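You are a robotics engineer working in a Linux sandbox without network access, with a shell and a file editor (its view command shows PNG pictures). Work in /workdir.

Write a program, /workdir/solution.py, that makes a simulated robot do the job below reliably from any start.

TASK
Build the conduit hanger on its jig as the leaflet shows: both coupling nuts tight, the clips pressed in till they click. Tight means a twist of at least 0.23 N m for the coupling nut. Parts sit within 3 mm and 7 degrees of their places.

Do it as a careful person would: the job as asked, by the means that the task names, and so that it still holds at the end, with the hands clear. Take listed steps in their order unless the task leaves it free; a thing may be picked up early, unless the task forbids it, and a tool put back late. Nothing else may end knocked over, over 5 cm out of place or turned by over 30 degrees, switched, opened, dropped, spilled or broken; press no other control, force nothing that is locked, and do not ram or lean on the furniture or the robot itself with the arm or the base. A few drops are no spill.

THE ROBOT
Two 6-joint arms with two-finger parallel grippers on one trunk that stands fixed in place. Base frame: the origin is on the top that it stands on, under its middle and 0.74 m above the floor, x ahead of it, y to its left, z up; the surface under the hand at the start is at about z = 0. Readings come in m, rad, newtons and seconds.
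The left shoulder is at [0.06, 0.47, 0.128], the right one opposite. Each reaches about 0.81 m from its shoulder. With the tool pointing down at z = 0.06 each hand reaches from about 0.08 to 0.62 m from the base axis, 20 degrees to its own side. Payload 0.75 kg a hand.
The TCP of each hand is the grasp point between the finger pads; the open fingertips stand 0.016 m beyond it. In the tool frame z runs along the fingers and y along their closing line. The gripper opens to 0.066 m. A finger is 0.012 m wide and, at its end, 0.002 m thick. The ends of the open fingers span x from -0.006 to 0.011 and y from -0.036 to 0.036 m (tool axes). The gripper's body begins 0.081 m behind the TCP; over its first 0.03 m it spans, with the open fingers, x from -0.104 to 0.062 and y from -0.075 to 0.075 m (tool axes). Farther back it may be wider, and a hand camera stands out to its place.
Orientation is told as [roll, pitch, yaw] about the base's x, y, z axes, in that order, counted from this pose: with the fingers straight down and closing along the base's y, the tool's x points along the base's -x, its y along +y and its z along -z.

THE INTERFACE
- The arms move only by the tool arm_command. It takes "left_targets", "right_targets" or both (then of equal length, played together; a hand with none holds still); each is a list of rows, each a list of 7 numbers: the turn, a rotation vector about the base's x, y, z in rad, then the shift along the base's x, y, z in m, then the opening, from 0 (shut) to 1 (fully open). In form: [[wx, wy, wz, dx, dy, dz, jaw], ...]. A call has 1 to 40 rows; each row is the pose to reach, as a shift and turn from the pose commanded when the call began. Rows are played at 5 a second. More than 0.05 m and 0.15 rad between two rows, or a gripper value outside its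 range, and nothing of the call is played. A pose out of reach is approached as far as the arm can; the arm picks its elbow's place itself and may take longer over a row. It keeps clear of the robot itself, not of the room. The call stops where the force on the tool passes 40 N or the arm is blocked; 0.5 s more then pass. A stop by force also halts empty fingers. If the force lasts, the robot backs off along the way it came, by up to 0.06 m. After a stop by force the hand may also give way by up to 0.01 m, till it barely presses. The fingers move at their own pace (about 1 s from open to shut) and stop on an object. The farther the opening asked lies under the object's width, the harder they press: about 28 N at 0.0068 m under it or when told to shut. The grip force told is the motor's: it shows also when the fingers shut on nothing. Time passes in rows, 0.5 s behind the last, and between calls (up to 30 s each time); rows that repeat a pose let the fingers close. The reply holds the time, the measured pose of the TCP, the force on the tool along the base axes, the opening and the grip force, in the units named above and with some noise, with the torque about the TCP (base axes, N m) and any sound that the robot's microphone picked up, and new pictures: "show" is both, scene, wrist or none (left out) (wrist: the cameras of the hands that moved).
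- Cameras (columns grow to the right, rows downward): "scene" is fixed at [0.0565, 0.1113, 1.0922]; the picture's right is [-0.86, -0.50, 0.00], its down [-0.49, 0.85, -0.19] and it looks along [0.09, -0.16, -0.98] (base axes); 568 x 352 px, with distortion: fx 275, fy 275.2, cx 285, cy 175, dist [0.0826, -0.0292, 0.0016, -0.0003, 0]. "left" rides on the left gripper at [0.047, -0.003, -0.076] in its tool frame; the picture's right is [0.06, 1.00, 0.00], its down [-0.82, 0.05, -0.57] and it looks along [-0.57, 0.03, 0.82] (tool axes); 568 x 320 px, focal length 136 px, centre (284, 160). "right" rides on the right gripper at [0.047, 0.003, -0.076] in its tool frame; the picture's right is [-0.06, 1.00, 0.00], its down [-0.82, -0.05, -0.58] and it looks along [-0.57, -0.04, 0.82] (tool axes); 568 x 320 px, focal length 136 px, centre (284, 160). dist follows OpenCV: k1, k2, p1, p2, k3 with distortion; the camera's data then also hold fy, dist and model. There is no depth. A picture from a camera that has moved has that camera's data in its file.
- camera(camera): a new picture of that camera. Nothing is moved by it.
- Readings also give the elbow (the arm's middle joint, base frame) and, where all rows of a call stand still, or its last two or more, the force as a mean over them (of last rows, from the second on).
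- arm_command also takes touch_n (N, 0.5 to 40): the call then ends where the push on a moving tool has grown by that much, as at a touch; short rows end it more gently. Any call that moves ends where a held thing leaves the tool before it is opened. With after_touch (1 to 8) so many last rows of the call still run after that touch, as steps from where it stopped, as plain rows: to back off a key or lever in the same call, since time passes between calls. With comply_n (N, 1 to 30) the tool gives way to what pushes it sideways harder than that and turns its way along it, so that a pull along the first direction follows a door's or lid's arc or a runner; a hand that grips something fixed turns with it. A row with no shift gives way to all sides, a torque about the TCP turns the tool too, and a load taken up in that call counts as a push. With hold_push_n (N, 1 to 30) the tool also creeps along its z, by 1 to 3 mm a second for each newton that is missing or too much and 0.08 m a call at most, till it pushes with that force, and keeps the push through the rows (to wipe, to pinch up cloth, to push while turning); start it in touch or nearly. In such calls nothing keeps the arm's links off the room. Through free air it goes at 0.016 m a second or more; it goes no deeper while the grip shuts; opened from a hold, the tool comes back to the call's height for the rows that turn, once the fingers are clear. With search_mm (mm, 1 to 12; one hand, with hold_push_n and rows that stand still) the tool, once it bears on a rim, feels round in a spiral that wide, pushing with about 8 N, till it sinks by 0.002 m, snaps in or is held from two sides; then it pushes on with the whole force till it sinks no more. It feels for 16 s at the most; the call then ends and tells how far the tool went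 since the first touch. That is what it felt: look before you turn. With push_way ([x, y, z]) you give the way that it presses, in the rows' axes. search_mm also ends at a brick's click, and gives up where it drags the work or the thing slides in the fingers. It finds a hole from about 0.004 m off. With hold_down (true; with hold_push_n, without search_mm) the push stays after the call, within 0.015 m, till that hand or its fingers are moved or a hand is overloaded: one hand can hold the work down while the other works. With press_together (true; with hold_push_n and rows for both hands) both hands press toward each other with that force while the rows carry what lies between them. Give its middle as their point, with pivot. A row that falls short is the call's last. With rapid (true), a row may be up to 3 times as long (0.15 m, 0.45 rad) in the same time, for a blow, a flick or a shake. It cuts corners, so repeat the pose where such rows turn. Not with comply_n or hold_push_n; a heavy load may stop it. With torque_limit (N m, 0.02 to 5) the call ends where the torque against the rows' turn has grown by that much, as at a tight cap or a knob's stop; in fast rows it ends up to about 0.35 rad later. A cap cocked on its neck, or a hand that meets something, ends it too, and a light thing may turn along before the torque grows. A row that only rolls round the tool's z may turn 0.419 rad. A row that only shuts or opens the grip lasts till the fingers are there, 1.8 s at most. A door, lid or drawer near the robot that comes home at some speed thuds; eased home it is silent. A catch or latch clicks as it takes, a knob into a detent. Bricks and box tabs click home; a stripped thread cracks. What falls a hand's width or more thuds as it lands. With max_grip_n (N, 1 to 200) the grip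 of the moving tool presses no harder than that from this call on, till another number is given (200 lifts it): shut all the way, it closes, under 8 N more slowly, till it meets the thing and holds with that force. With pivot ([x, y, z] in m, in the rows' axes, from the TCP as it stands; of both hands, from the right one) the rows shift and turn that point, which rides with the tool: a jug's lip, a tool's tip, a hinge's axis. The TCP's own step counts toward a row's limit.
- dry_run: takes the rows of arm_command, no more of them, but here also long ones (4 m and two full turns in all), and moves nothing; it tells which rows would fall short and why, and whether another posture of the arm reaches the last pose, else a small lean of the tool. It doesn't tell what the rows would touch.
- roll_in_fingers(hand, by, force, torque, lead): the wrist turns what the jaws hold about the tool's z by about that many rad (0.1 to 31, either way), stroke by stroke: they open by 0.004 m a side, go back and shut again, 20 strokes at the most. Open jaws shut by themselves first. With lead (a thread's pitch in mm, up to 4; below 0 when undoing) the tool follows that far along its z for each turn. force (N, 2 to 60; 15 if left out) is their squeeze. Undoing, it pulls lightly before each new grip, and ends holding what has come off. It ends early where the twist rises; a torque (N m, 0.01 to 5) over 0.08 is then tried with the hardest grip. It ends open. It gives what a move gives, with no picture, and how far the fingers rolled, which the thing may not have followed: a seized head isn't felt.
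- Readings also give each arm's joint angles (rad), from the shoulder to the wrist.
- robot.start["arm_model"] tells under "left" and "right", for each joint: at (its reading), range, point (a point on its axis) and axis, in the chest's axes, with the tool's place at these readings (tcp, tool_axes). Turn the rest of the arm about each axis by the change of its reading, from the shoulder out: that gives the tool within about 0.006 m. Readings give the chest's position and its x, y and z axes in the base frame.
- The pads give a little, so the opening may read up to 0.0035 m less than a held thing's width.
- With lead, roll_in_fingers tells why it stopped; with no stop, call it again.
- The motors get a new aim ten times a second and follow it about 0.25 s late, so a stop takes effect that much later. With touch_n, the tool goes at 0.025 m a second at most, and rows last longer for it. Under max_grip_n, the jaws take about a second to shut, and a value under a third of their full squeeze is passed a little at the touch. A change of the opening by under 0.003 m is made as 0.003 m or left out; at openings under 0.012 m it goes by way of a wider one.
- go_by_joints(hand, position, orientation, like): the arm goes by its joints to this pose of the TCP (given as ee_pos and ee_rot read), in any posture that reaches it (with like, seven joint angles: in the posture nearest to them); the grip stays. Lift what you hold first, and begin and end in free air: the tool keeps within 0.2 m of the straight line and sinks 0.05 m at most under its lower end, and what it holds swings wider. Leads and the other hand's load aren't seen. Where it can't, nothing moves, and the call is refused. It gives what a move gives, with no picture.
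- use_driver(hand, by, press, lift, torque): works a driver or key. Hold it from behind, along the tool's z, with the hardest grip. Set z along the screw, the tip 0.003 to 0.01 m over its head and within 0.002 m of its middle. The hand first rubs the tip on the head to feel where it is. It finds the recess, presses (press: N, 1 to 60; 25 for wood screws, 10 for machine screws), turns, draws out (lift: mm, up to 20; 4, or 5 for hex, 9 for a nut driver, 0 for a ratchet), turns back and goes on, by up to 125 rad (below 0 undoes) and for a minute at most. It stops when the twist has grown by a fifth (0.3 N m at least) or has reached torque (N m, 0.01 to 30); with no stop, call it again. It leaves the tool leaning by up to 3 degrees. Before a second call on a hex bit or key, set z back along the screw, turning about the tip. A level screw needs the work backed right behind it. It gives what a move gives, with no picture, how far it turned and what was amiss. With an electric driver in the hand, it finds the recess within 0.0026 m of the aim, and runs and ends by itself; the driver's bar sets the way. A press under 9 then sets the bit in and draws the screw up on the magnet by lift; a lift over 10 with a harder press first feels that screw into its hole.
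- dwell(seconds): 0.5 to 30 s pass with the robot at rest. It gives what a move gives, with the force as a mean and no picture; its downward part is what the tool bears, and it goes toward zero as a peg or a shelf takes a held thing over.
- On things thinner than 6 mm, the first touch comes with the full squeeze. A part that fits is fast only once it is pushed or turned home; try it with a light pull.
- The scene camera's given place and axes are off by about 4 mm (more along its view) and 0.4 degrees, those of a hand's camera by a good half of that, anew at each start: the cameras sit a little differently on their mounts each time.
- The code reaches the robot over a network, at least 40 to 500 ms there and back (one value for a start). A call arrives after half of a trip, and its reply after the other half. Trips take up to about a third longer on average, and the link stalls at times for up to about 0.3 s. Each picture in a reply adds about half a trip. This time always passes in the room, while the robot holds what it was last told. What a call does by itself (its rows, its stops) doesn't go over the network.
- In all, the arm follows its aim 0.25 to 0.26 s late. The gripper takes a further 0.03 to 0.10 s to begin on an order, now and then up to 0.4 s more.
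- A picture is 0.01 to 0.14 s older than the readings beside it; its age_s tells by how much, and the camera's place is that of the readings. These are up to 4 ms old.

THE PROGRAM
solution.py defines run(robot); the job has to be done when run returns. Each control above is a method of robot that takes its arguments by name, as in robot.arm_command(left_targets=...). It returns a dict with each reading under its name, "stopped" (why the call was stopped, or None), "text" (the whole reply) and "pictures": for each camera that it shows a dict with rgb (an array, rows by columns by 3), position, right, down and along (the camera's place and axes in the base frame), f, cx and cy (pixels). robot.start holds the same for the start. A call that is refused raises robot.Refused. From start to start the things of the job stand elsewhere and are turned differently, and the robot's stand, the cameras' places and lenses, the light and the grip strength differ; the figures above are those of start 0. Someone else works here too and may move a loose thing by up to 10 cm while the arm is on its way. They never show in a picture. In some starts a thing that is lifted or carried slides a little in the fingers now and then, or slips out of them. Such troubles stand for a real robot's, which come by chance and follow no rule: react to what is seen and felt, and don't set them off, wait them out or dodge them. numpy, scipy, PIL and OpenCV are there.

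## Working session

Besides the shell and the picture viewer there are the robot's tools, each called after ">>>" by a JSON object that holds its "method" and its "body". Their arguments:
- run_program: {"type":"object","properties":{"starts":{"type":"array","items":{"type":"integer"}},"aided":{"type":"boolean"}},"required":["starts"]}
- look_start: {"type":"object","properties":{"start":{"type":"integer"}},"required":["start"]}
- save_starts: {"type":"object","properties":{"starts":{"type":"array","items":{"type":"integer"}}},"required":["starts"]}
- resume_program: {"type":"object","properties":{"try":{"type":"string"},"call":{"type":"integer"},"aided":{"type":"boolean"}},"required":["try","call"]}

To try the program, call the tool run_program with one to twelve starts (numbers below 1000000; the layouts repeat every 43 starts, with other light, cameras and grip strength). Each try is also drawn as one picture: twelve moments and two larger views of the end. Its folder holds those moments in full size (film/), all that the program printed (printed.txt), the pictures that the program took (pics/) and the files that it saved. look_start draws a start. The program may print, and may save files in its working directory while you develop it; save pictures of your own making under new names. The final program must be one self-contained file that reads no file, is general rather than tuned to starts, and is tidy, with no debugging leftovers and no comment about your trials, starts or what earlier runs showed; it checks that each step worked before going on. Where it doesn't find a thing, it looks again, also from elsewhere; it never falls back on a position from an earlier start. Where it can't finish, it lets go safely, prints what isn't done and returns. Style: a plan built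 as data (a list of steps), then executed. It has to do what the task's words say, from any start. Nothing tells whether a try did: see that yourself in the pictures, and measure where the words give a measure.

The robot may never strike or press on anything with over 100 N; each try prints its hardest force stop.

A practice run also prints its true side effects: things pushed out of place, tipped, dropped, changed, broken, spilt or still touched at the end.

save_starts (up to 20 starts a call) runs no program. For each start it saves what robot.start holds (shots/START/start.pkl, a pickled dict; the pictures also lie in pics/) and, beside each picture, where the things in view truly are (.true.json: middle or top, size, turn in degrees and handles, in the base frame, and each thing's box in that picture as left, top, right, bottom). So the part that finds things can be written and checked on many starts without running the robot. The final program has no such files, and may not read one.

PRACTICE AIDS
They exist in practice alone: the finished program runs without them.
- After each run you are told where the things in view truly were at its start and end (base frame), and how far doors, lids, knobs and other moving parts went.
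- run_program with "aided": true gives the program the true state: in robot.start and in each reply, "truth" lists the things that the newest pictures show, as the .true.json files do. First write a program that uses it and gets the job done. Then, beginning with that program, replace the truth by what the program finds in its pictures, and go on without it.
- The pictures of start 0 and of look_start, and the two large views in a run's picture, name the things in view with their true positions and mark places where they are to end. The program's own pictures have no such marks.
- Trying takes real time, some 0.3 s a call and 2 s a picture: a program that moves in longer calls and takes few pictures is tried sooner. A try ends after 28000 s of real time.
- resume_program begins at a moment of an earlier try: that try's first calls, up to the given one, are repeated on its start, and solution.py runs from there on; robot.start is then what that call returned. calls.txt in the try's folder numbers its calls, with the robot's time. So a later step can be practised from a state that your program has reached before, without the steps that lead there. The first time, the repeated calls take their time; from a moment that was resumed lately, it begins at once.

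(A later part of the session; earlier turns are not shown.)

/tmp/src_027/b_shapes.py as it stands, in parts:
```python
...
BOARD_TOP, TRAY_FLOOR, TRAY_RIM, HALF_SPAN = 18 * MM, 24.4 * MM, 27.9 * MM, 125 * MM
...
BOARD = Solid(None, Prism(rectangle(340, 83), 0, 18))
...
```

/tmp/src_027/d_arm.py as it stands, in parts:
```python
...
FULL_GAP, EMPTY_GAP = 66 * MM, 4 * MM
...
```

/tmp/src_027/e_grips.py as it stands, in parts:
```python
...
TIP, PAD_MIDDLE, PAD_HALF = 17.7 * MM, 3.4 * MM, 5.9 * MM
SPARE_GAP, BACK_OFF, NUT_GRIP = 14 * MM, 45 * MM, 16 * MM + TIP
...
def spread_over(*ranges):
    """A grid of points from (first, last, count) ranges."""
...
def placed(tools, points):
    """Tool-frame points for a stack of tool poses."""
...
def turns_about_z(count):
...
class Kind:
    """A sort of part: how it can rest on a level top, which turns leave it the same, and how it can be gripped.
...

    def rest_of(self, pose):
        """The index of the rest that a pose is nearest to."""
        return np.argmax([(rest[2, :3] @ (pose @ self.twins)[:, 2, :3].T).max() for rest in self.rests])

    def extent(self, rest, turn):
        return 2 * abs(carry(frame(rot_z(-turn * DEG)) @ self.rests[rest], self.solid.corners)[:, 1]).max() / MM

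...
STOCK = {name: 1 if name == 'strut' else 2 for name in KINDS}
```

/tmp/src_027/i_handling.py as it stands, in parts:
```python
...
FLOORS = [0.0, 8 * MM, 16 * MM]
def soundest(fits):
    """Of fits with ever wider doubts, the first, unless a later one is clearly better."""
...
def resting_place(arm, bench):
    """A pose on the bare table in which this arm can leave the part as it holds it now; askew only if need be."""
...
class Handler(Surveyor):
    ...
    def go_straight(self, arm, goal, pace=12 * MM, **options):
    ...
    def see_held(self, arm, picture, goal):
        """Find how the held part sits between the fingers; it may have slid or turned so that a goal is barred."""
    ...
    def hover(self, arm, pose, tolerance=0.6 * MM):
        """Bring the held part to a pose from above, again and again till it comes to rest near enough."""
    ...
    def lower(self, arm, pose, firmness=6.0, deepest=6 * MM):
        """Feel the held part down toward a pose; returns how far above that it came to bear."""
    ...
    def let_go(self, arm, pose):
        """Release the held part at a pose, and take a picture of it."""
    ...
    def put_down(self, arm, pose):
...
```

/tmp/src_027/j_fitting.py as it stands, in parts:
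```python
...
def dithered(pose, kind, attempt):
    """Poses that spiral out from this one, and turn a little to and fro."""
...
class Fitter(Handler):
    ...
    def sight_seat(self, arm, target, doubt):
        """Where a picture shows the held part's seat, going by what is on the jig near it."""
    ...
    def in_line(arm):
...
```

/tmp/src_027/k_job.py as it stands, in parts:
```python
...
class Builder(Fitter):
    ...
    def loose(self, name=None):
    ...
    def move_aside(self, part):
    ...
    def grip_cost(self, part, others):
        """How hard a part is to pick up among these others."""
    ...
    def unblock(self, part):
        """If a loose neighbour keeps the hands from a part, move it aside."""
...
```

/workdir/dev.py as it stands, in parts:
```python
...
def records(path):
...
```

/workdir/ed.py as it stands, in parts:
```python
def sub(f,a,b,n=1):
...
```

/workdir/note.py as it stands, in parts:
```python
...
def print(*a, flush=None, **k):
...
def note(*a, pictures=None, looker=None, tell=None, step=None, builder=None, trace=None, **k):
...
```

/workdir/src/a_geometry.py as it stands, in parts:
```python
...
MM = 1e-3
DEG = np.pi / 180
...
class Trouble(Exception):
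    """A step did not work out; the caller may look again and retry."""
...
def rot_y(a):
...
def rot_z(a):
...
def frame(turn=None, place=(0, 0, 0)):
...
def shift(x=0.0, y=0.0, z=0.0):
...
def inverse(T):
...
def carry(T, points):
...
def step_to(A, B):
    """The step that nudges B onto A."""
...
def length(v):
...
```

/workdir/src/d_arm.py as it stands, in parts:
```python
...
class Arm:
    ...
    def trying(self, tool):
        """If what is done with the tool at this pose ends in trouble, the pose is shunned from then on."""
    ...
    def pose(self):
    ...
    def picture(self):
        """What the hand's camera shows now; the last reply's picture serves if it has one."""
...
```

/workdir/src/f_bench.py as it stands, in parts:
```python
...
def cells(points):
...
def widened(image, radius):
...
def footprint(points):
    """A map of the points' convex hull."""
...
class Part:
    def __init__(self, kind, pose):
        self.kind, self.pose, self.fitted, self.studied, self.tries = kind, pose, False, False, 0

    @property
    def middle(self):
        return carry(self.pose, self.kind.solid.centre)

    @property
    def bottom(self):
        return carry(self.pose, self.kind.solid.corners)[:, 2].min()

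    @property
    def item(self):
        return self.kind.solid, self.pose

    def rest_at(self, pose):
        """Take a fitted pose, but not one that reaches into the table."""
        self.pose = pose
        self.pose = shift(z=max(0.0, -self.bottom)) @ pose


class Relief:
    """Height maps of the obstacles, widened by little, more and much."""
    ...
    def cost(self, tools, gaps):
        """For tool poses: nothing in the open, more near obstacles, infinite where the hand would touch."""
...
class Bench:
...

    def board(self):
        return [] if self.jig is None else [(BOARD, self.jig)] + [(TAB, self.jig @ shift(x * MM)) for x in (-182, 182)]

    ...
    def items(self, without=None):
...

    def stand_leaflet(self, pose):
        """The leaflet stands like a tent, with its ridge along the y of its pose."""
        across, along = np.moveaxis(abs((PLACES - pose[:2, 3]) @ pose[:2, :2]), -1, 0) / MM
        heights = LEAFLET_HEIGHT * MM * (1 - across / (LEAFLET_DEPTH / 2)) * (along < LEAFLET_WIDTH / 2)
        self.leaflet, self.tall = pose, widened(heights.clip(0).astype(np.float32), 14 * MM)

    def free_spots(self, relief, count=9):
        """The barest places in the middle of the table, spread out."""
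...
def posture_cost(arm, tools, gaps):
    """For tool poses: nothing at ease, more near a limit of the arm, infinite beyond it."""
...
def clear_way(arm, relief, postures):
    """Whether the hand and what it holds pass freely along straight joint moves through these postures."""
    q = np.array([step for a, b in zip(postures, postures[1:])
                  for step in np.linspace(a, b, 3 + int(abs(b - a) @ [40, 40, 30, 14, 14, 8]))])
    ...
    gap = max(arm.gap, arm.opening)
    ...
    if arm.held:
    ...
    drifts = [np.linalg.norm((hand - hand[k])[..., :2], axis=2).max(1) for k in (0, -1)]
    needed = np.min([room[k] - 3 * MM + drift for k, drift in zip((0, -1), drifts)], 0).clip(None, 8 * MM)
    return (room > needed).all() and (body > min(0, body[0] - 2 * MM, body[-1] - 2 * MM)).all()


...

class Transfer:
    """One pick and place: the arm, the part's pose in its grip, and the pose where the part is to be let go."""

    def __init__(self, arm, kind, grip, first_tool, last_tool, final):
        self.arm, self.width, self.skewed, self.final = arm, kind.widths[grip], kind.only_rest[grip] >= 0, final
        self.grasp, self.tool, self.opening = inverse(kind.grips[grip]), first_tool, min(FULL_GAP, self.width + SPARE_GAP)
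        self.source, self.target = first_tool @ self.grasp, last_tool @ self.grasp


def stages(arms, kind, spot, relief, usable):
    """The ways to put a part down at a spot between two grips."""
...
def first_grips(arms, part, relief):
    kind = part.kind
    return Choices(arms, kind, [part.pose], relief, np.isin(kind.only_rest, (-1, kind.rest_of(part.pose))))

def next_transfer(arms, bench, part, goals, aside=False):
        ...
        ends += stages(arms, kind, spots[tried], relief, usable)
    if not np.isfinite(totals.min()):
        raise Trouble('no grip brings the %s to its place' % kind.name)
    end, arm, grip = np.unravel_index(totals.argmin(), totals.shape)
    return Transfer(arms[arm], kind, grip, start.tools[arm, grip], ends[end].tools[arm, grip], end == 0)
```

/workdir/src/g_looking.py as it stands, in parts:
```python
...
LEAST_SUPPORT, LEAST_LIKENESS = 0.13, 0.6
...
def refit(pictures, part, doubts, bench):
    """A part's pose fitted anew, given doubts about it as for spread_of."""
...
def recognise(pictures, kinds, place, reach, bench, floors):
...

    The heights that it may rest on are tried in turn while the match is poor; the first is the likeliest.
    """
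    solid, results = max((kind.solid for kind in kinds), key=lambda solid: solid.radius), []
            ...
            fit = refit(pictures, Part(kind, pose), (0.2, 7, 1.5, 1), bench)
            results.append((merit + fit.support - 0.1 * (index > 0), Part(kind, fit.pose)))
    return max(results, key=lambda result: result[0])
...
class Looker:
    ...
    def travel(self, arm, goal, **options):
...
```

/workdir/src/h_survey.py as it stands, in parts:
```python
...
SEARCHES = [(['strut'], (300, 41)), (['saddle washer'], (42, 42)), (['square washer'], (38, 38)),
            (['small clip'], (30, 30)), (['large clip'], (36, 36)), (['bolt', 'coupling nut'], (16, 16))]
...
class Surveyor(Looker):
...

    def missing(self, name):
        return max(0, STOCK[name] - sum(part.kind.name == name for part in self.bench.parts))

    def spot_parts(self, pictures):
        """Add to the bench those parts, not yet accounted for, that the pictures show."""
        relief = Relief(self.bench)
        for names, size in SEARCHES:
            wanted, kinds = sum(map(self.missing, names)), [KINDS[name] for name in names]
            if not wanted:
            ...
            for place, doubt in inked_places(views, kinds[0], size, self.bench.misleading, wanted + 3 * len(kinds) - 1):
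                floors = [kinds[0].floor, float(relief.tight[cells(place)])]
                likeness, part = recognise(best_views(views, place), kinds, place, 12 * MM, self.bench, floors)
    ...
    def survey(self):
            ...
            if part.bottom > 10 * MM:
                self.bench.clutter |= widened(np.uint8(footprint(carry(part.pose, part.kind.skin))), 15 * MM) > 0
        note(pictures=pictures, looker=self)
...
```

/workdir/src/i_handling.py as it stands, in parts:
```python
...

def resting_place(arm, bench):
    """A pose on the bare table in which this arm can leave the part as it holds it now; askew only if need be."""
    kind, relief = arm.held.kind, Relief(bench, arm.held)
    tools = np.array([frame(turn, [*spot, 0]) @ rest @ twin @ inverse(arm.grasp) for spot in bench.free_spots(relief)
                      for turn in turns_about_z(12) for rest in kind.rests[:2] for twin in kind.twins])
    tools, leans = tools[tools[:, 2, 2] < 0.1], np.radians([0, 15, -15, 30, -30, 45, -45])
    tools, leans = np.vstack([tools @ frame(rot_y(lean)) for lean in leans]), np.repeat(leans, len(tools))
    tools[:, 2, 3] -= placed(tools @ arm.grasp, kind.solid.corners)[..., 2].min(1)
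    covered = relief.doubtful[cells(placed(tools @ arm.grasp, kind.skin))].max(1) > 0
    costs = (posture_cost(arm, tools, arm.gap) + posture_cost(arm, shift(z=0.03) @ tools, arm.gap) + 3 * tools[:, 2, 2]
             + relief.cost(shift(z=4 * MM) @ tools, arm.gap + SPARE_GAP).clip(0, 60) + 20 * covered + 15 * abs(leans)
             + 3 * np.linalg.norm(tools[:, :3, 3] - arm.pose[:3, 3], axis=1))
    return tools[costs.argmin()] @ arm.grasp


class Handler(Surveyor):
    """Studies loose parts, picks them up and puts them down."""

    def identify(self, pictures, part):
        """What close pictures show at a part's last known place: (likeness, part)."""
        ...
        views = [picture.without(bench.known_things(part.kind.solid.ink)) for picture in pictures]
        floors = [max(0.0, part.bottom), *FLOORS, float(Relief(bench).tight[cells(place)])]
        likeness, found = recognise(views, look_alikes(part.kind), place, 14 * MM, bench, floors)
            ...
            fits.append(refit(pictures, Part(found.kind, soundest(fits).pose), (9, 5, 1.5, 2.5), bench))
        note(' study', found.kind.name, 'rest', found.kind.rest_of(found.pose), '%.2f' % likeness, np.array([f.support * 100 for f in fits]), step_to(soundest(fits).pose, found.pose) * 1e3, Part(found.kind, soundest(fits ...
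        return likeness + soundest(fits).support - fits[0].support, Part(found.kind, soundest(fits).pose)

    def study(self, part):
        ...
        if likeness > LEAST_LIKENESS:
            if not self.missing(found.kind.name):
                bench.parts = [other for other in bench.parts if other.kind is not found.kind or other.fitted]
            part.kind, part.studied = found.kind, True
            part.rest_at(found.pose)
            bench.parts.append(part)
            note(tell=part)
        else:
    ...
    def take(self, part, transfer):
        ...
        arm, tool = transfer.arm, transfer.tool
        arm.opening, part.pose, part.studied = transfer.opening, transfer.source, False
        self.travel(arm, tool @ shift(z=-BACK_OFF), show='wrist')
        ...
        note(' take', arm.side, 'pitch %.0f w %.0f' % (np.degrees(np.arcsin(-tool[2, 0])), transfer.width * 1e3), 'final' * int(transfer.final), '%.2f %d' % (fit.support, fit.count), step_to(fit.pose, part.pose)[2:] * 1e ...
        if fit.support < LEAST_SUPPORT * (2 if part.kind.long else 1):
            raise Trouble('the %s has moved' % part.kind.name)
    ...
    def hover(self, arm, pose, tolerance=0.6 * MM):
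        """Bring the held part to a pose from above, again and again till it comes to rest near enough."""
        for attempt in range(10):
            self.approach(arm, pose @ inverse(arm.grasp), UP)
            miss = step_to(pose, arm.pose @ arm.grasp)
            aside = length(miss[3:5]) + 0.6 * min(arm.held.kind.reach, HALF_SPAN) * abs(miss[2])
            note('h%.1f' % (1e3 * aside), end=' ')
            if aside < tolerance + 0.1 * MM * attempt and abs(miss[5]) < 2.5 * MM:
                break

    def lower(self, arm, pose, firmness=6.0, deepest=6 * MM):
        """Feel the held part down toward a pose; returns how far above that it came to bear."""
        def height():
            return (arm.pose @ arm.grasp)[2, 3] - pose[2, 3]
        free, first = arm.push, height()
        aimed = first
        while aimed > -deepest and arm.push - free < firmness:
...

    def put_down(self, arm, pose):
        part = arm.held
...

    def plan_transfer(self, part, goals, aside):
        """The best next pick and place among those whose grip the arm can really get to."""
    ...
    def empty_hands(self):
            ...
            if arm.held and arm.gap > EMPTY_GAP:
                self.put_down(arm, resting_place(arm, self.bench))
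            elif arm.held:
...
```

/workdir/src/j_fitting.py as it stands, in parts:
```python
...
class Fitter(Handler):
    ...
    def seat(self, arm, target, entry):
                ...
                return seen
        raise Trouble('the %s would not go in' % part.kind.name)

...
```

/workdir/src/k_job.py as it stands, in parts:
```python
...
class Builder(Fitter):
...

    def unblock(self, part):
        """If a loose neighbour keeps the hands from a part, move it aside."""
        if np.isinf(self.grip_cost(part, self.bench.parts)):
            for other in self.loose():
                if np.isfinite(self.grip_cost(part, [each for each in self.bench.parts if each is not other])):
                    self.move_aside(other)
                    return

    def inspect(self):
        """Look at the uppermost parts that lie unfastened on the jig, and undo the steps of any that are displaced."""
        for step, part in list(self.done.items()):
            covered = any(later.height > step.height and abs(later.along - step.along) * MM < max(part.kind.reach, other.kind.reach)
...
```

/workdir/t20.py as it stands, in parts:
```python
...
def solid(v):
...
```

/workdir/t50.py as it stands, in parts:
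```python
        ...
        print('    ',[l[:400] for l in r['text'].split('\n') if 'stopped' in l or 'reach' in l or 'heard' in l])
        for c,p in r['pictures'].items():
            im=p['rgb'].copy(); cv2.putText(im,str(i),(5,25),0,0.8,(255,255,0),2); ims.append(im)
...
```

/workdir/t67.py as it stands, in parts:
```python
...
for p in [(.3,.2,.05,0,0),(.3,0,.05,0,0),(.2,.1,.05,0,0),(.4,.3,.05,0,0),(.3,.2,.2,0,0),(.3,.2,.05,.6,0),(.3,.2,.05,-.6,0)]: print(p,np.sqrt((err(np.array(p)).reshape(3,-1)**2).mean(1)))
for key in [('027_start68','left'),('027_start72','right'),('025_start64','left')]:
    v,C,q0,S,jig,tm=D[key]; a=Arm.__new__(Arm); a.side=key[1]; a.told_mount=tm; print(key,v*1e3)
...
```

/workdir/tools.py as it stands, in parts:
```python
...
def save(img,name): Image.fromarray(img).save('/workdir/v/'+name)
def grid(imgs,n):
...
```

View /workdir/v/a.png

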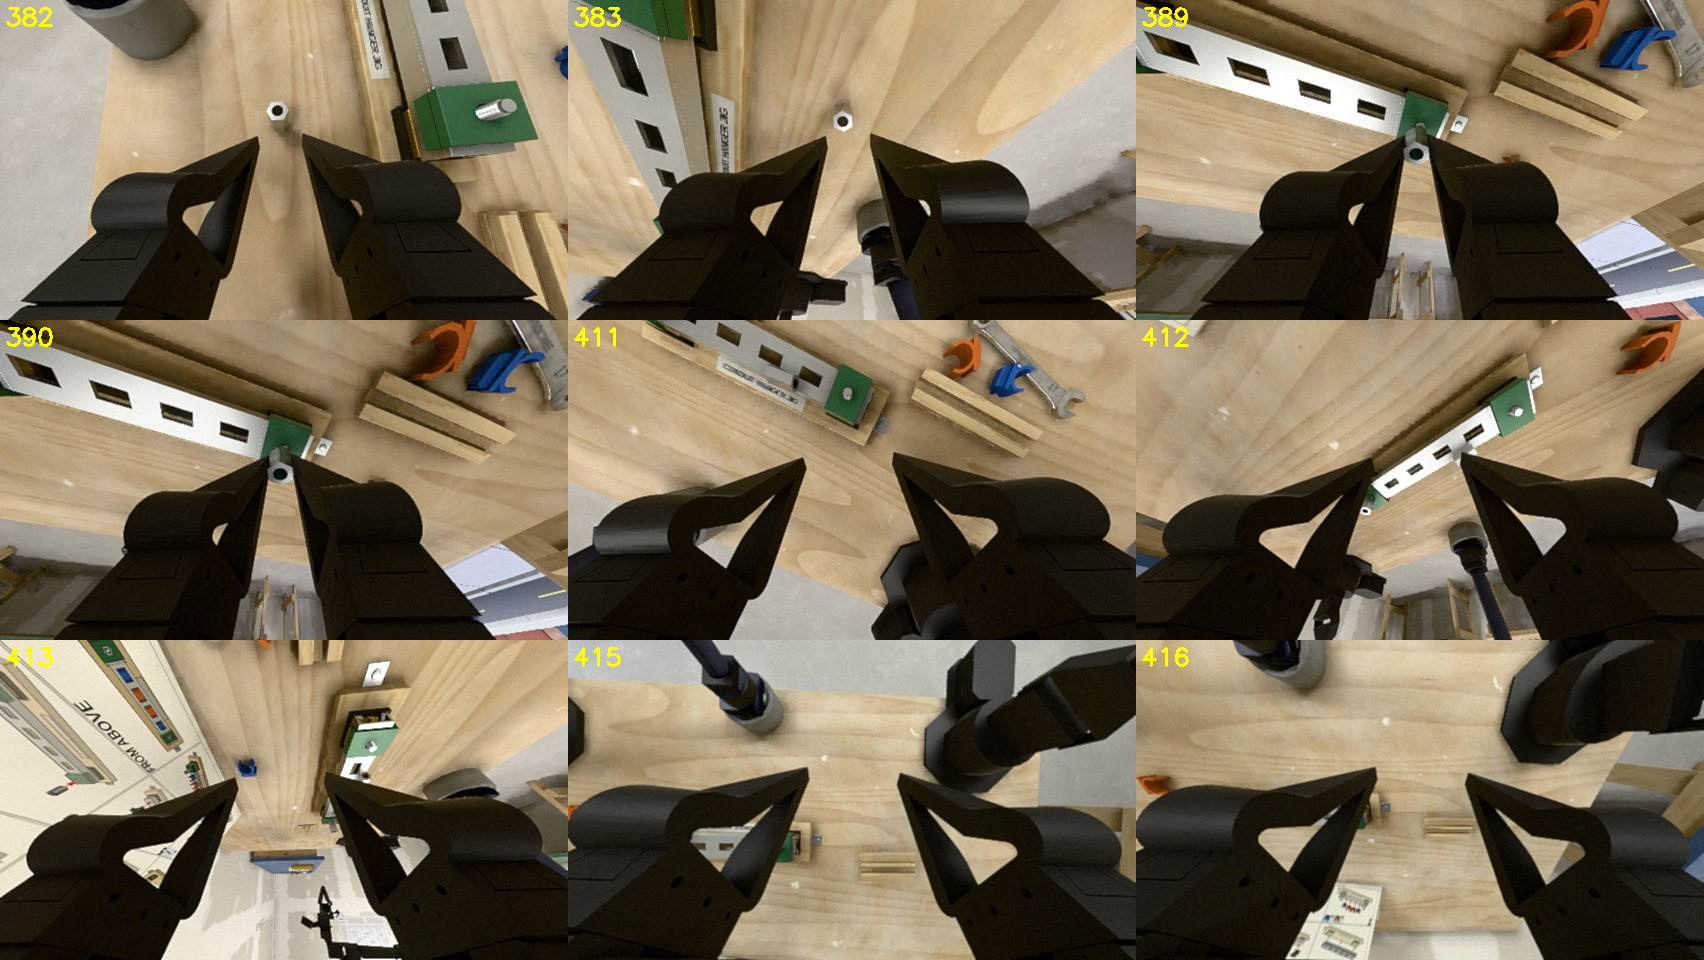

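```bash
cd /workdir && python t50.py 027_start68 146 180 left | grep -c pos; python - <<'EOF'
from dev import *
ims=[]
for i,(n,k,r) in enumerate(records('027_start68')):
    if i in (147,148,155,156,157,165,166,173,178,179,180,353,354,355) or 146<i<180 and r['pictures']:
        for c,p in r['pictures'].items():
            im=p['rgb'][:220].copy(); cv2.putText(im,str(i),(5,25),0,0.8,(255,255,0),2); ims.append(im)
    if i>356: break
print(len(ims)); save(grid(ims[:21],3),'a.png')
EOF
```

```text
35
23
```

View /workdir/v/a.png

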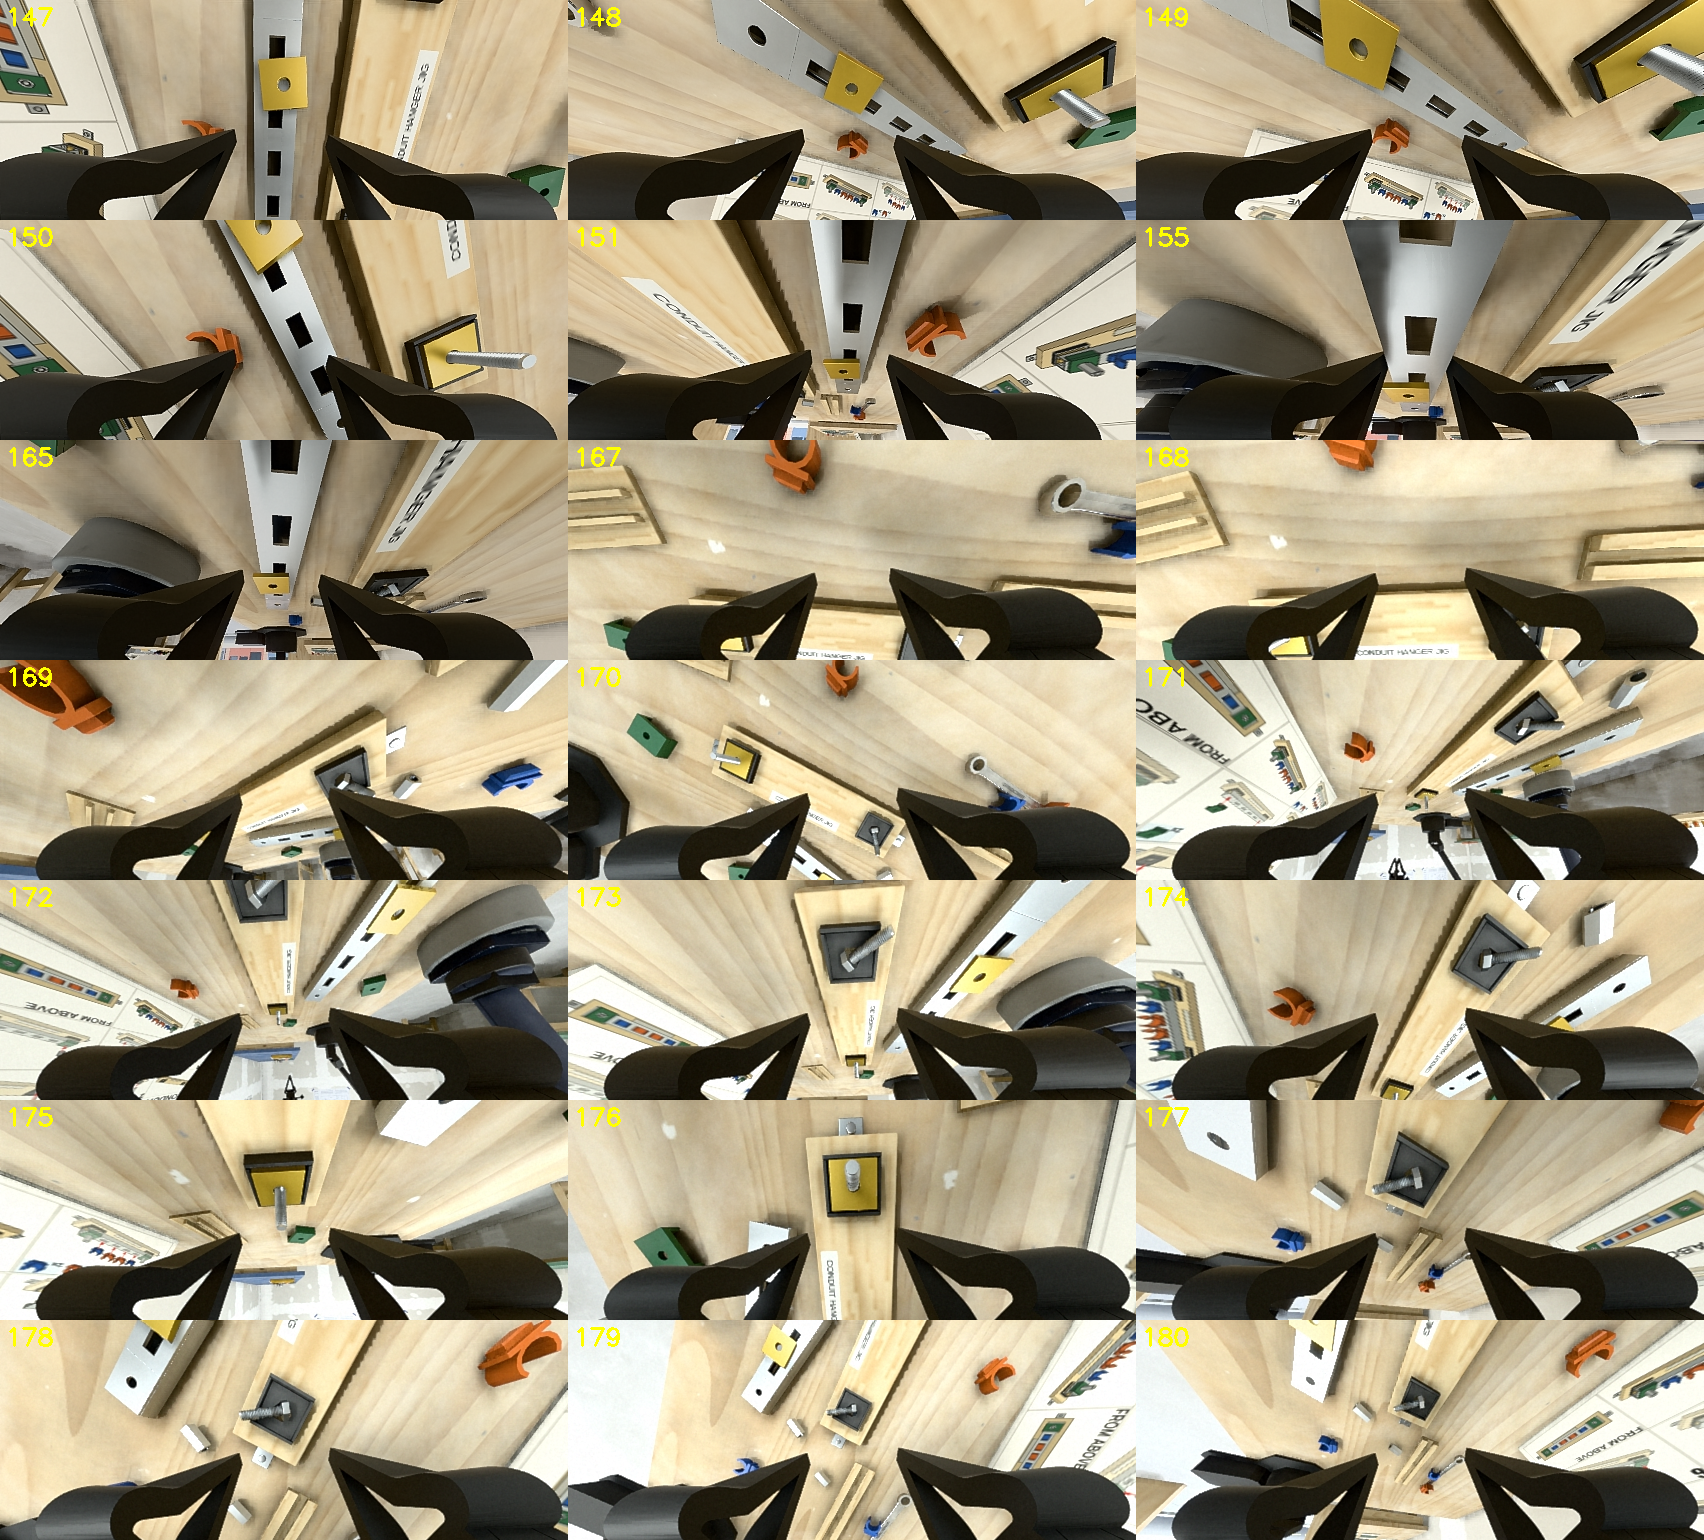

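```bash
cd /workdir && python - <<'EOF'
from dev import *
prev=None
for i,(n,k,r) in enumerate(records('027_start68')):
    if 151<=i<=156:
        rows=k.get('left_targets'); print(i,np.array(r['left_ee_pos'])*1e3,r['left_ee_rot'],r['left_wrist_force'],[ (t['name'][:6],t['centre'],t['tilt']) for t in r.get('truth',[]) if 'strut' in t['name'] or 'bolt' in t['name']])
        if i==155:
            for row in rows: print('     ',(np.array(row[3:6])+prev)*1e3,np.array(row[:3]))
    if 'left_ee_pos' in r: prev=np.array(r['left_ee_pos'])
    if i>157: break
EOF
```

```text
151 [388.6 101.6  67.7] [-0.033, -0.524, -1.588] [3.6, -3.8, -0.9] [('slotte', [0.388, 0.074, 0.011], 0), ('hex bo', [0.28, -0.075, 0.042], 0), ('hex bo', [0.28, 0.175, 0.042], 0)]
152 [389.   80.2  29.8] [-0.031, -0.522, -1.586] [-2.9, 4.0, 0.6] [('slotte', [0.388, 0.074, 0.011], 0), ('hex bo', [0.28, -0.075, 0.042], 0), ('hex bo', [0.28, 0.175, 0.042], 0)]
153 [389.1  79.7  29.9] [-0.03, -0.522, -1.588] [-4.6, 4.7, 1.7] [('slotte', [0.387, 0.074, 0.011], 0), ('hex bo', [0.28, -0.075, 0.042], 0), ('hex bo', [0.28, 0.175, 0.042], 0)]
154 [387.8  82.3  48. ] [-0.047, -0.499, -1.58] [0.5, 0.6, -8.4] [('slotte', [0.386, 0.077, 0.029], 1), ('hex bo', [0.28, -0.075, 0.042], 0), ('hex bo', [0.28, 0.175, 0.042], 0)]
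155 [158.   10.1  44.6] [-0.028, -0.497, -1.859] [0.8, -0.8, -2.2] [('slotte', [0.153, 0.0, 0.026], 0), ('hex bo', [0.266, -0.086, 0.03], 80), ('hex bo', [0.28, 0.175, 0.042], 0)]
      [386.66  84.51  65.72] [ 0.02  0.02 -0.  ]
      [385.05  87.07  95.3 ] [0.03 0.01 0.  ]
      [385.05  87.07  95.3 ] [0.03 0.01 0.  ]
      [352.12  71.16  89.46] [ 0.03  0.02 -0.03]
      [320.65  55.74  88.88] [ 0.03  0.02 -0.07]
      [288.44  42.87  88.23] [ 0.03  0.01 -0.11]
      [255.7   32.57  87.51] [ 0.03  0.01 -0.15]
      [222.64  24.85  86.73] [ 0.03  0.01 -0.19]
      [189.47  19.69  85.88] [ 0.03  0.01 -0.22]
      [156.4   17.08  84.96] [ 0.02  0.01 -0.26]
      [156.4   17.08  84.96] [ 0.02  0.01 -0.26]
      [155.15  15.37  40.63] [ 0.04  0.03 -0.27]
      [155.37  16.32  11.49] [ 0.05  0.03 -0.26]
      [155.37  16.32  11.49] [ 0.05  0.03 -0.26]
      [155.37  16.32  11.49] [ 0.05  0.03 -0.26]
      [155.37  16.32  11.49] [ 0.05  0.03 -0.26]
156 [163.2  11.9  30.8] [-0.031, -0.496, -1.855] [0.6, -1.1, -3.7] [('slotte', [0.158, 0.003, 0.012], 0), ('hex bo', [0.266, -0.086, 0.03], 80), ('hex bo', [0.28, 0.175, 0.042], 0)]
```

```bash
cd /workdir && python - <<'EOF'
from ed import *
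f='src/e_grips.py'
between(f,"    def rest_of(self, pose):","    def extent",'''    def tilts(self, pose):
        """By how much a pose is tilted from each of the rests."""
        return np.arccos([min(1.0, (rest[2, :3] @ (pose @ self.twins)[:, 2, :3].T).max()) for rest in self.rests])

''')
f='src/f_bench.py'
sub(f,"self.kind, self.pose, self.fitted, self.studied, self.tries = kind, pose, False, False, 0\n",
      "self.kind, self.pose, self.fitted, self.studied, self.support, self.tries = kind, pose, False, False, 1.0, 0\n")
sub(f,"    def rest_at(self, pose):",'''    @property
    def askew(self):
        return self.kind.tilts(self.pose).min() > 8 * DEG

    @property
    def ground(self):
        """A map of what the part covers."""
        return footprint(carry(self.pose, self.kind.solid.corners))

    def lies_on(self, other):
        return other.ground[cells(self.middle)] and self.middle[2] > other.middle[2]

    def rest_at(self, pose):''')
sub(f,"    def stand_leaflet(self, pose):",'''    def floors(self, place, likely):
        """The heights that a part at a place may rest on, beginning with some likely ones."""
        if footprint(carry(self.jig, BOARD.corners))[cells(place)]:
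            likely = [height for height in likely if height > BOARD_TOP] + [BOARD_TOP, TRAY_FLOOR - MM]
        return likely + [float(Relief(self).tight[cells(place)])]

    def mind_ground(self, part):
        """Remember that something unknown lies under a part."""
        self.clutter |= widened(np.uint8(part.ground), 15 * MM) > 0

    def stand_leaflet(self, pose):''')
sub(f,"""    needed = np.min([room[k] - 3 * MM + drift for k, drift in zip((0, -1), drifts)], 0).clip(None, 8 * MM)
""","""    ample = (28 if arm.held and arm.held.kind.long else 10) * MM
    needed = np.min([room[k] - 3 * MM + drift for k, drift in zip((0, -1), drifts)], 0).clip(None, ample)
""")
between(f,"class Transfer:","def stages",'''class Transfer:
    """One pick and place: the arm, its tool's pose, the part's pose in its grip, and where the part is to be let go."""

    def __init__(self, arm, tool, grasp, width, skewed, target=None, final=False):
        self.arm, self.tool, self.grasp, self.width, self.skewed = arm, tool, grasp, width, skewed
        self.target, self.final, self.opening = target, final, min(FULL_GAP, width + SPARE_GAP)


''')
sub(f,"(-1, kind.rest_of(part.pose))","(-1, kind.tilts(part.pose).argmin())")
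between(f,"    if not np.isfinite(totals.min()):",None,'''    if not np.isfinite(totals.min()):
        return makeshift_transfer(arms, part, relief)
    end, arm, grip = np.unravel_index(totals.argmin(), totals.shape)
    grasp = inverse(kind.grips[grip])
    return Transfer(arms[arm], start.tools[arm, grip], grasp, kind.widths[grip], kind.only_rest[grip] >= 0,
                    ends[end].tools[arm, grip] @ grasp, end == 0)


def makeshift_transfer(arms, part, relief):
    """The best pinch across a part that lies so that no planned grip suits it."""
    points, tools, widths, costs = carry(part.pose, part.kind.solid.points), [], [], []
    for yaw, pitch, offset, low in spread_over((0, 345 * DEG, 24), (-45 * DEG, 45 * DEG, 5), (-16 * MM, 16 * MM, 5),
                                               (part.bottom + 1.5 * MM, points[:, 2].max() - 3 * MM, 7)):
        tool = frame(rot_z(yaw), [*part.middle[:2], 0]) @ Kind.grip(low, offset, pitch, 0)
        between = carry(inverse(tool), points)
        between = between[(abs(between[:, 0] - PAD_MIDDLE) < PAD_HALF + MM) & (between[:, 2] < TIP)]
        if len(between) and EMPTY_GAP < np.ptp(between[:, 1]) < FULL_GAP - 8 * MM:
            one, other = (between[way * between[:, 1] > (way * between[:, 1]).max() - MM].mean(0) for way in (1, -1))
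            tools.append(tool @ shift(y=(one[1] + other[1]) / 2))
            widths.append(np.ptp(between[:, 1]) + 2 * MM)
            costs.append(6 * max(0, 1 - (TIP - max(one[2], other[2])) / (5 * MM)) + length((one - other)[::2]) / (4 * MM)
                         + length((carry(tool, (one + other) / 2) - part.middle)[:2]) / (10 * MM) + abs(pitch) / 2)
    tools, gaps = np.array(tools), np.minimum(np.array(widths) + SPARE_GAP, FULL_GAP)
    costs = [costs + relief.cost(tools, gaps) + posture_cost(arm, tools, gaps)
             + posture_cost(arm, tools @ shift(z=-BACK_OFF), gaps) for arm in arms]
    if not np.isfinite(np.min(costs)):
        raise Trouble('no grip suits the %s' % part.kind.name)
    arm, best = np.unravel_index(np.argmin(costs), np.shape(costs))
    return Transfer(arms[arm], tools[best], inverse(tools[best]) @ part.pose, widths[best], True)
''')
f='src/g_looking.py'
sub(f,"""    The heights that it may rest on are tried in turn while the match is poor; the first is the likeliest.
""","""    The heights that it may rest on are tried in turn while the match is poor; the first is the likeliest. So are the
    kinds that are still missing on the bench.
""")
sub(f,"merit + fit.support - 0.1 * (index > 0), Part","merit + fit.support - 0.1 * (index > 0) - 0.15 * (not bench.missing(kind.name)), Part")
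f='src/h_survey.py'
between(f,"    def missing(self, name):","    def spot_parts","")
sub(f,"self.missing","self.bench.missing",0)
sub(f,"        relief = Relief(self.bench)\n        for names, size in SEARCHES:","        for names, size in SEARCHES:")
sub(f,"floors = [kinds[0].floor, float(relief.tight[cells(place)])]","floors = self.bench.floors(place, [kinds[0].floor])")
sub(f,"self.bench.clutter |= widened(np.uint8(footprint(carry(part.pose, part.kind.skin))), 15 * MM) > 0","self.bench.mind_ground(part)")
sub('src/f_bench.py',"    def board(self):",'''    def missing(self, name):
        return max(0, STOCK[name] - sum(part.kind.name == name for part in self.parts))

    def board(self):''')
f='src/i_handling.py'
between(f,"def resting_place(","class Handler",'''def resting_place(arm, bench):
    """A pose on the bare table in which this arm can leave the part as it holds it now; askew only if need be."""
    kind, relief = arm.held.kind, Relief(bench, arm.held)
    turns = [(rest @ twin @ inverse(arm.grasp) @ frame(rot_y(lean)), 15 * abs(lean)) for rest in kind.rests[:2]
             for twin in kind.twins for lean in np.radians([0, 15, -15, 30, -30, 45, -45])] + [(arm.pose, 12.0)]
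    tools, costs = map(np.array, zip(*[(frame(yaw @ turn[:3, :3]), cost) for turn, cost in turns if turn[2, 2] < 0.1
                                       for yaw in turns_about_z(12)]))
    spots = np.repeat(bench.free_spots(relief), len(tools), 0)
    tools, costs = np.resize(tools, (len(spots), 4, 4)), np.resize(costs, len(spots))
    corners = placed(tools @ arm.grasp, kind.solid.corners)
    tools[:, :3, 3] = np.c_[spots - corners[..., :2].mean(1), -corners[..., 2].min(1)]
    covered = relief.doubtful[cells(placed(tools @ arm.grasp, kind.skin))].max(1) > 0
    costs += (posture_cost(arm, tools, arm.gap) + posture_cost(arm, shift(z=0.03) @ tools, arm.gap) + 3 * tools[:, 2, 2]
              + relief.cost(shift(z=4 * MM) @ tools, arm.gap + SPARE_GAP).clip(0, 60) + 20 * covered
              + 3 * np.linalg.norm(tools[:, :3, 3] - arm.pose[:3, 3], axis=1))
    return tools[costs.argmin()] @ arm.grasp


''')
sub(f,"floors = [max(0.0, part.bottom), *FLOORS, float(Relief(bench).tight[cells(place)])]","floors = bench.floors(place, [max(0.0, part.bottom), *FLOORS])")
sub(f,"found.kind.rest_of(found.pose)","found.kind.tilts(found.pose).argmin()")
sub(f,"        return likeness + soundest(fits).support - fits[0].support, Part(found.kind, soundest(fits).pose)\n",
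"        found.pose, found.support = soundest(fits).pose, soundest(fits).support\n        return likeness + found.support - fits[0].support, found\n")
sub(f,"if not self.missing(found.kind.name):","if not bench.missing(found.kind.name):")
sub(f,"""            part.kind, part.studied = found.kind, True
            part.rest_at(found.pose)
            bench.parts.append(part)
""","""            part.kind, part.studied, part.support = found.kind, True, found.support
            part.rest_at(found.pose)
            bench.parts.append(part)
            if part.askew or part.bottom > 3 * MM:
                bench.mind_ground(part)
""")
sub(f,"transfer.opening, transfer.source, False","transfer.opening, tool @ transfer.grasp, False")
sub(f,"if fit.support < LEAST_SUPPORT * (2 if part.kind.long else 1):","if fit.support < min(LEAST_SUPPORT * (2 if part.kind.long else 1), part.support / 2):")
between(f,"    def put_down(self, arm, pose):","    def plan_transfer",'''    def put_down(self, arm, pose=None):
        """Leave the held part on the table: at a planned pose if nothing is in the way there, else wherever it suits."""
        part, planned = arm.held, pose is not None
        part.pose = pose = pose if planned else resting_place(arm, self.bench)
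        self.travel(arm, shift(z=20 * MM) @ pose @ inverse(arm.grasp), show='wrist')
        seen = self.see_held(arm, arm.picture(), pose)
        with arm.trying(pose @ inverse(arm.grasp)):
            self.hover(arm, shift(z=(5 if seen else 20) * MM) @ pose, 3 * MM)
            if self.lower(arm, pose, 5.0, (3 if seen else 15) * MM) > 4 * MM and planned and seen:
                self.bench.mind_ground(part)
                self.go_straight(arm, shift(z=20 * MM) @ arm.pose, learn=False)
                raise Trouble('something lies where the %s was to be put down' % part.kind.name)
        fit = refit([self.let_go(arm, pose)], part, (0.3, 4, 2, 0.5), self.bench)
        note('  left %.2f' % fit.support, step_to(fit.pose, pose)[2:] * 1e3)
        part.studied, part.support = fit.support > 0.3 and not part.askew, fit.support
        part.rest_at(fit.pose if part.studied else pose)
        note(tell=part)

''')
sub(f,"self.put_down(arm, resting_place(arm, self.bench))","self.put_down(arm)")
f='src/k_job.py'
sub(f,"self.put_down(arm, resting_place(arm, self.bench))","self.put_down(arm)")
between(f,"    def unblock(self, part):","    def inspect",'''    def unblock(self, part):
        """If a loose neighbour keeps the hands from a part, move it aside."""
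        if np.isinf(self.grip_cost(part, self.bench.parts)):
            for other in self.loose():
                rest = [each for each in self.bench.parts if each is not other]
                if not part.lies_on(other) and np.isfinite(self.grip_cost(part, rest)):
                    part.studied = False
                    self.move_aside(other)
                    return

''')
f='src/j_fitting.py'
between(f,"        for attempt in range(10):\n            self.go_straight(arm, shift(z=entry + 6","        raise Trouble('the %s would not go in'",'''        for attempt in range(10):
            self.go_straight(arm, shift(z=entry + 6 * MM) @ seen @ inverse(arm.grasp), 6 * MM, show='wrist')
            seen = self.sight_seat(arm, target, 3 + attempt)
            if part.kind.threaded and not self.in_line(arm):
                raise Trouble('the nut is not in line with the wrist')
            aimed = dithered(seen, part.kind, 0 if part.kind.threaded else attempt)
            self.hover(arm, shift(z=entry + 3 * MM) @ aimed)
            height = self.lower(arm, aimed, 6 + 0.5 * attempt)
            if height < -4.5 * MM:
                raise Trouble('the %s met nothing at its seat' % part.kind.name)
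            aside = length(step_to(arm.pose @ arm.grasp, seen)[3:5])
            if height < 3.5 * MM and not (part.kind.threaded and aside > (1.3 + 0.1 * attempt) * MM):
                return seen
''')
EOF
grep -n "rest_of\|transfer.source\|self.missing" src/*.py *.py | grep -v "^solution\|^sol022" | cut -c1-140; cat t54.py | head -30; cat plan_test.py | head -40
```

```text
from dev import *
from t52 import restored, state_before
import glob
def setup(run):
    ps,jig,leaf=survey_of(run); T={}
    for i,(n,k,r) in enumerate(records(run)):
        for t in r.get('truth',[]): T[t['name']]=t
        if i>=22: break
    h=restored(run,min(int(f.split('state')[1][:-4]) for f in glob.glob(f'runs/{run}/state*.pkl'))+1,r)
    return ps,h,T
if __name__=='__main__':
    ims=[];data={}
    for run in sorted(glob.glob('runs/025*')+glob.glob('runs/023*')):
        run=run[5:]
        try: ps,h,T=setup(run)
        except Exception as e: print(run,e); continue
        views=[p.without(h.bench.known_things()) for p in ps]
        e=mosaic(views,Picture.edges,13*MM); data[run]=(e,T,h.bench.jig)
    pickle.dump(data,open('/tmp/edges.pkl','wb'))
    for run in list(data)[10:16]:
        e,T,jig=data[run]; im=np.dstack([np.uint8(np.clip(e*2500,0,255))]*3)
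        ims.append(im[170:460,130:720][::-1,::-1])
    save(grid(ims,3),'a.png')
from dev import *
import time
NAMES={'hex bolt':'bolt','slotted strut':'strut','small conduit clip':'small clip','large conduit clip':'large clip'}
class FakeArm(Arm):
    def __init__(s,side): s.side=side; s.errors=np.zeros(14); s.held=None; s.shunned=[]; s.gap=s.opening=.066; s.q=joints_for(tool_pose([.27,.45*SIDE[side],.22]),side)
def true_parts(T):
    out=[]
    for t in T:
        n=NAMES.get(t['name'],t['name'])
        if n in KINDS:
            k=KINDS[n]; lying=t['tilt']>45; yaw=t['yaw']*DEG+(np.pi/2 if lying else 0)
            r=k.rests[1 if lying else 0]; out.append(Part(k,frame(rot_z(yaw),[*t['centre'][:2],max(0,t['centre'][2]-carry(r,k.solid.centre)[2]) if (lying or 'square' in n) else 0])@r))
    return out
def true_bench(s):
    T=truth(s); b=Bench(); b.parts=true_parts(T)
    for t in T:
        P=frame(rot_z(t['yaw']*DEG),t['centre'])
        if 'leaflet' in t['name']: b.stand_leaflet(P@frame(rot_z(np.pi/2)))
        if t['name'] in('spanner','clip holder'): b.clutter|=footprint(carry(P,np.c_[rectangle(*t['size'][:2]),np.zeros(4)]))
        if t['name']=='clip holder': b.holder|=footprint(carry(P,np.c_[rectangle(.203,.047),np.zeros(4)]))
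    return b

ST=[('bolt',-125,18),('bolt',125,18),('square washer',-125,27.1),('square washer',125,27.1),('strut',0,30.4),('saddle washer',-125,40.8),('saddle washer',125,40.8),('coupling nut',-125,60),('coupling nut',125,60),('small clip',-75,42.4),('large clip',-25,42.4),('large clip',25,42.4),('small clip',75,42.4)]
if __name__=='__main__':
  J=pickle.load(open('jigs.pkl','rb')); tot=0
  for s in eval(sys.argv[1]):
    b=true_bench(s); b.jig=frame(rot_z(J[s][2]*DEG),[*J[s][:2],0]); arms=[FakeArm(x) for x in SIDE]; out=[]; t0=time.time()
    for name,x,z in ST:
        goal=b.jig@shift(x*MM,0,z*MM); ps=[p for p in b.parts if p.kind.name==name and not p.fitted]
        if not ps: out.append('?'); continue
        p=min(ps,key=lambda p:length(p.middle-goal[:3,3])); txt=''
        for n in range(6):
            try: tr=next_transfer(arms,b,p,[goal]+([goal@frame(rot_z(a*DEG)) for a in (20,40)] if p.kind.threaded else []))
            except Trouble as e: txt+='FAIL:%s(%.2f,%.2f)'%(name,*p.middle[:2]); break
            a=tr.arm; tot+=1; txt+=a.side[0].upper()+'*'*int(tr.skewed); rc=Relief(b,p).cost(tr.tool[None],tr.opening)[0]; txt+='(%.0f)'%rc if rc>=3 else ''; q=joints_for(tr.tool[None],a.side); br=body_room(a.side,tr.tool[None],q,tr.opening)[0]*1e3; txt+='<%.0f>'%br if br<10 else ''
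            try:
                T=tr.source@inverse(tr.grasp); a.gap=a.opening=tr.width+SPARE_GAP; route(a,Relief(b),T@shift(z=-BACK_OFF)); a.q=a.joints(shift(z=.03)@T); a.held=p; a.grasp=tr.grasp; a.gap=a.opening=tr.width
                T=tr.target@inverse(tr.grasp); route(a,Relief(b,p),shift(z=.05 if tr.final else .03)@T); a.q=a.joints(T@shift(z=-BACK_OFF))
            except Trouble as e: txt+='!way'
            a.held=None; p.pose=tr.target
```

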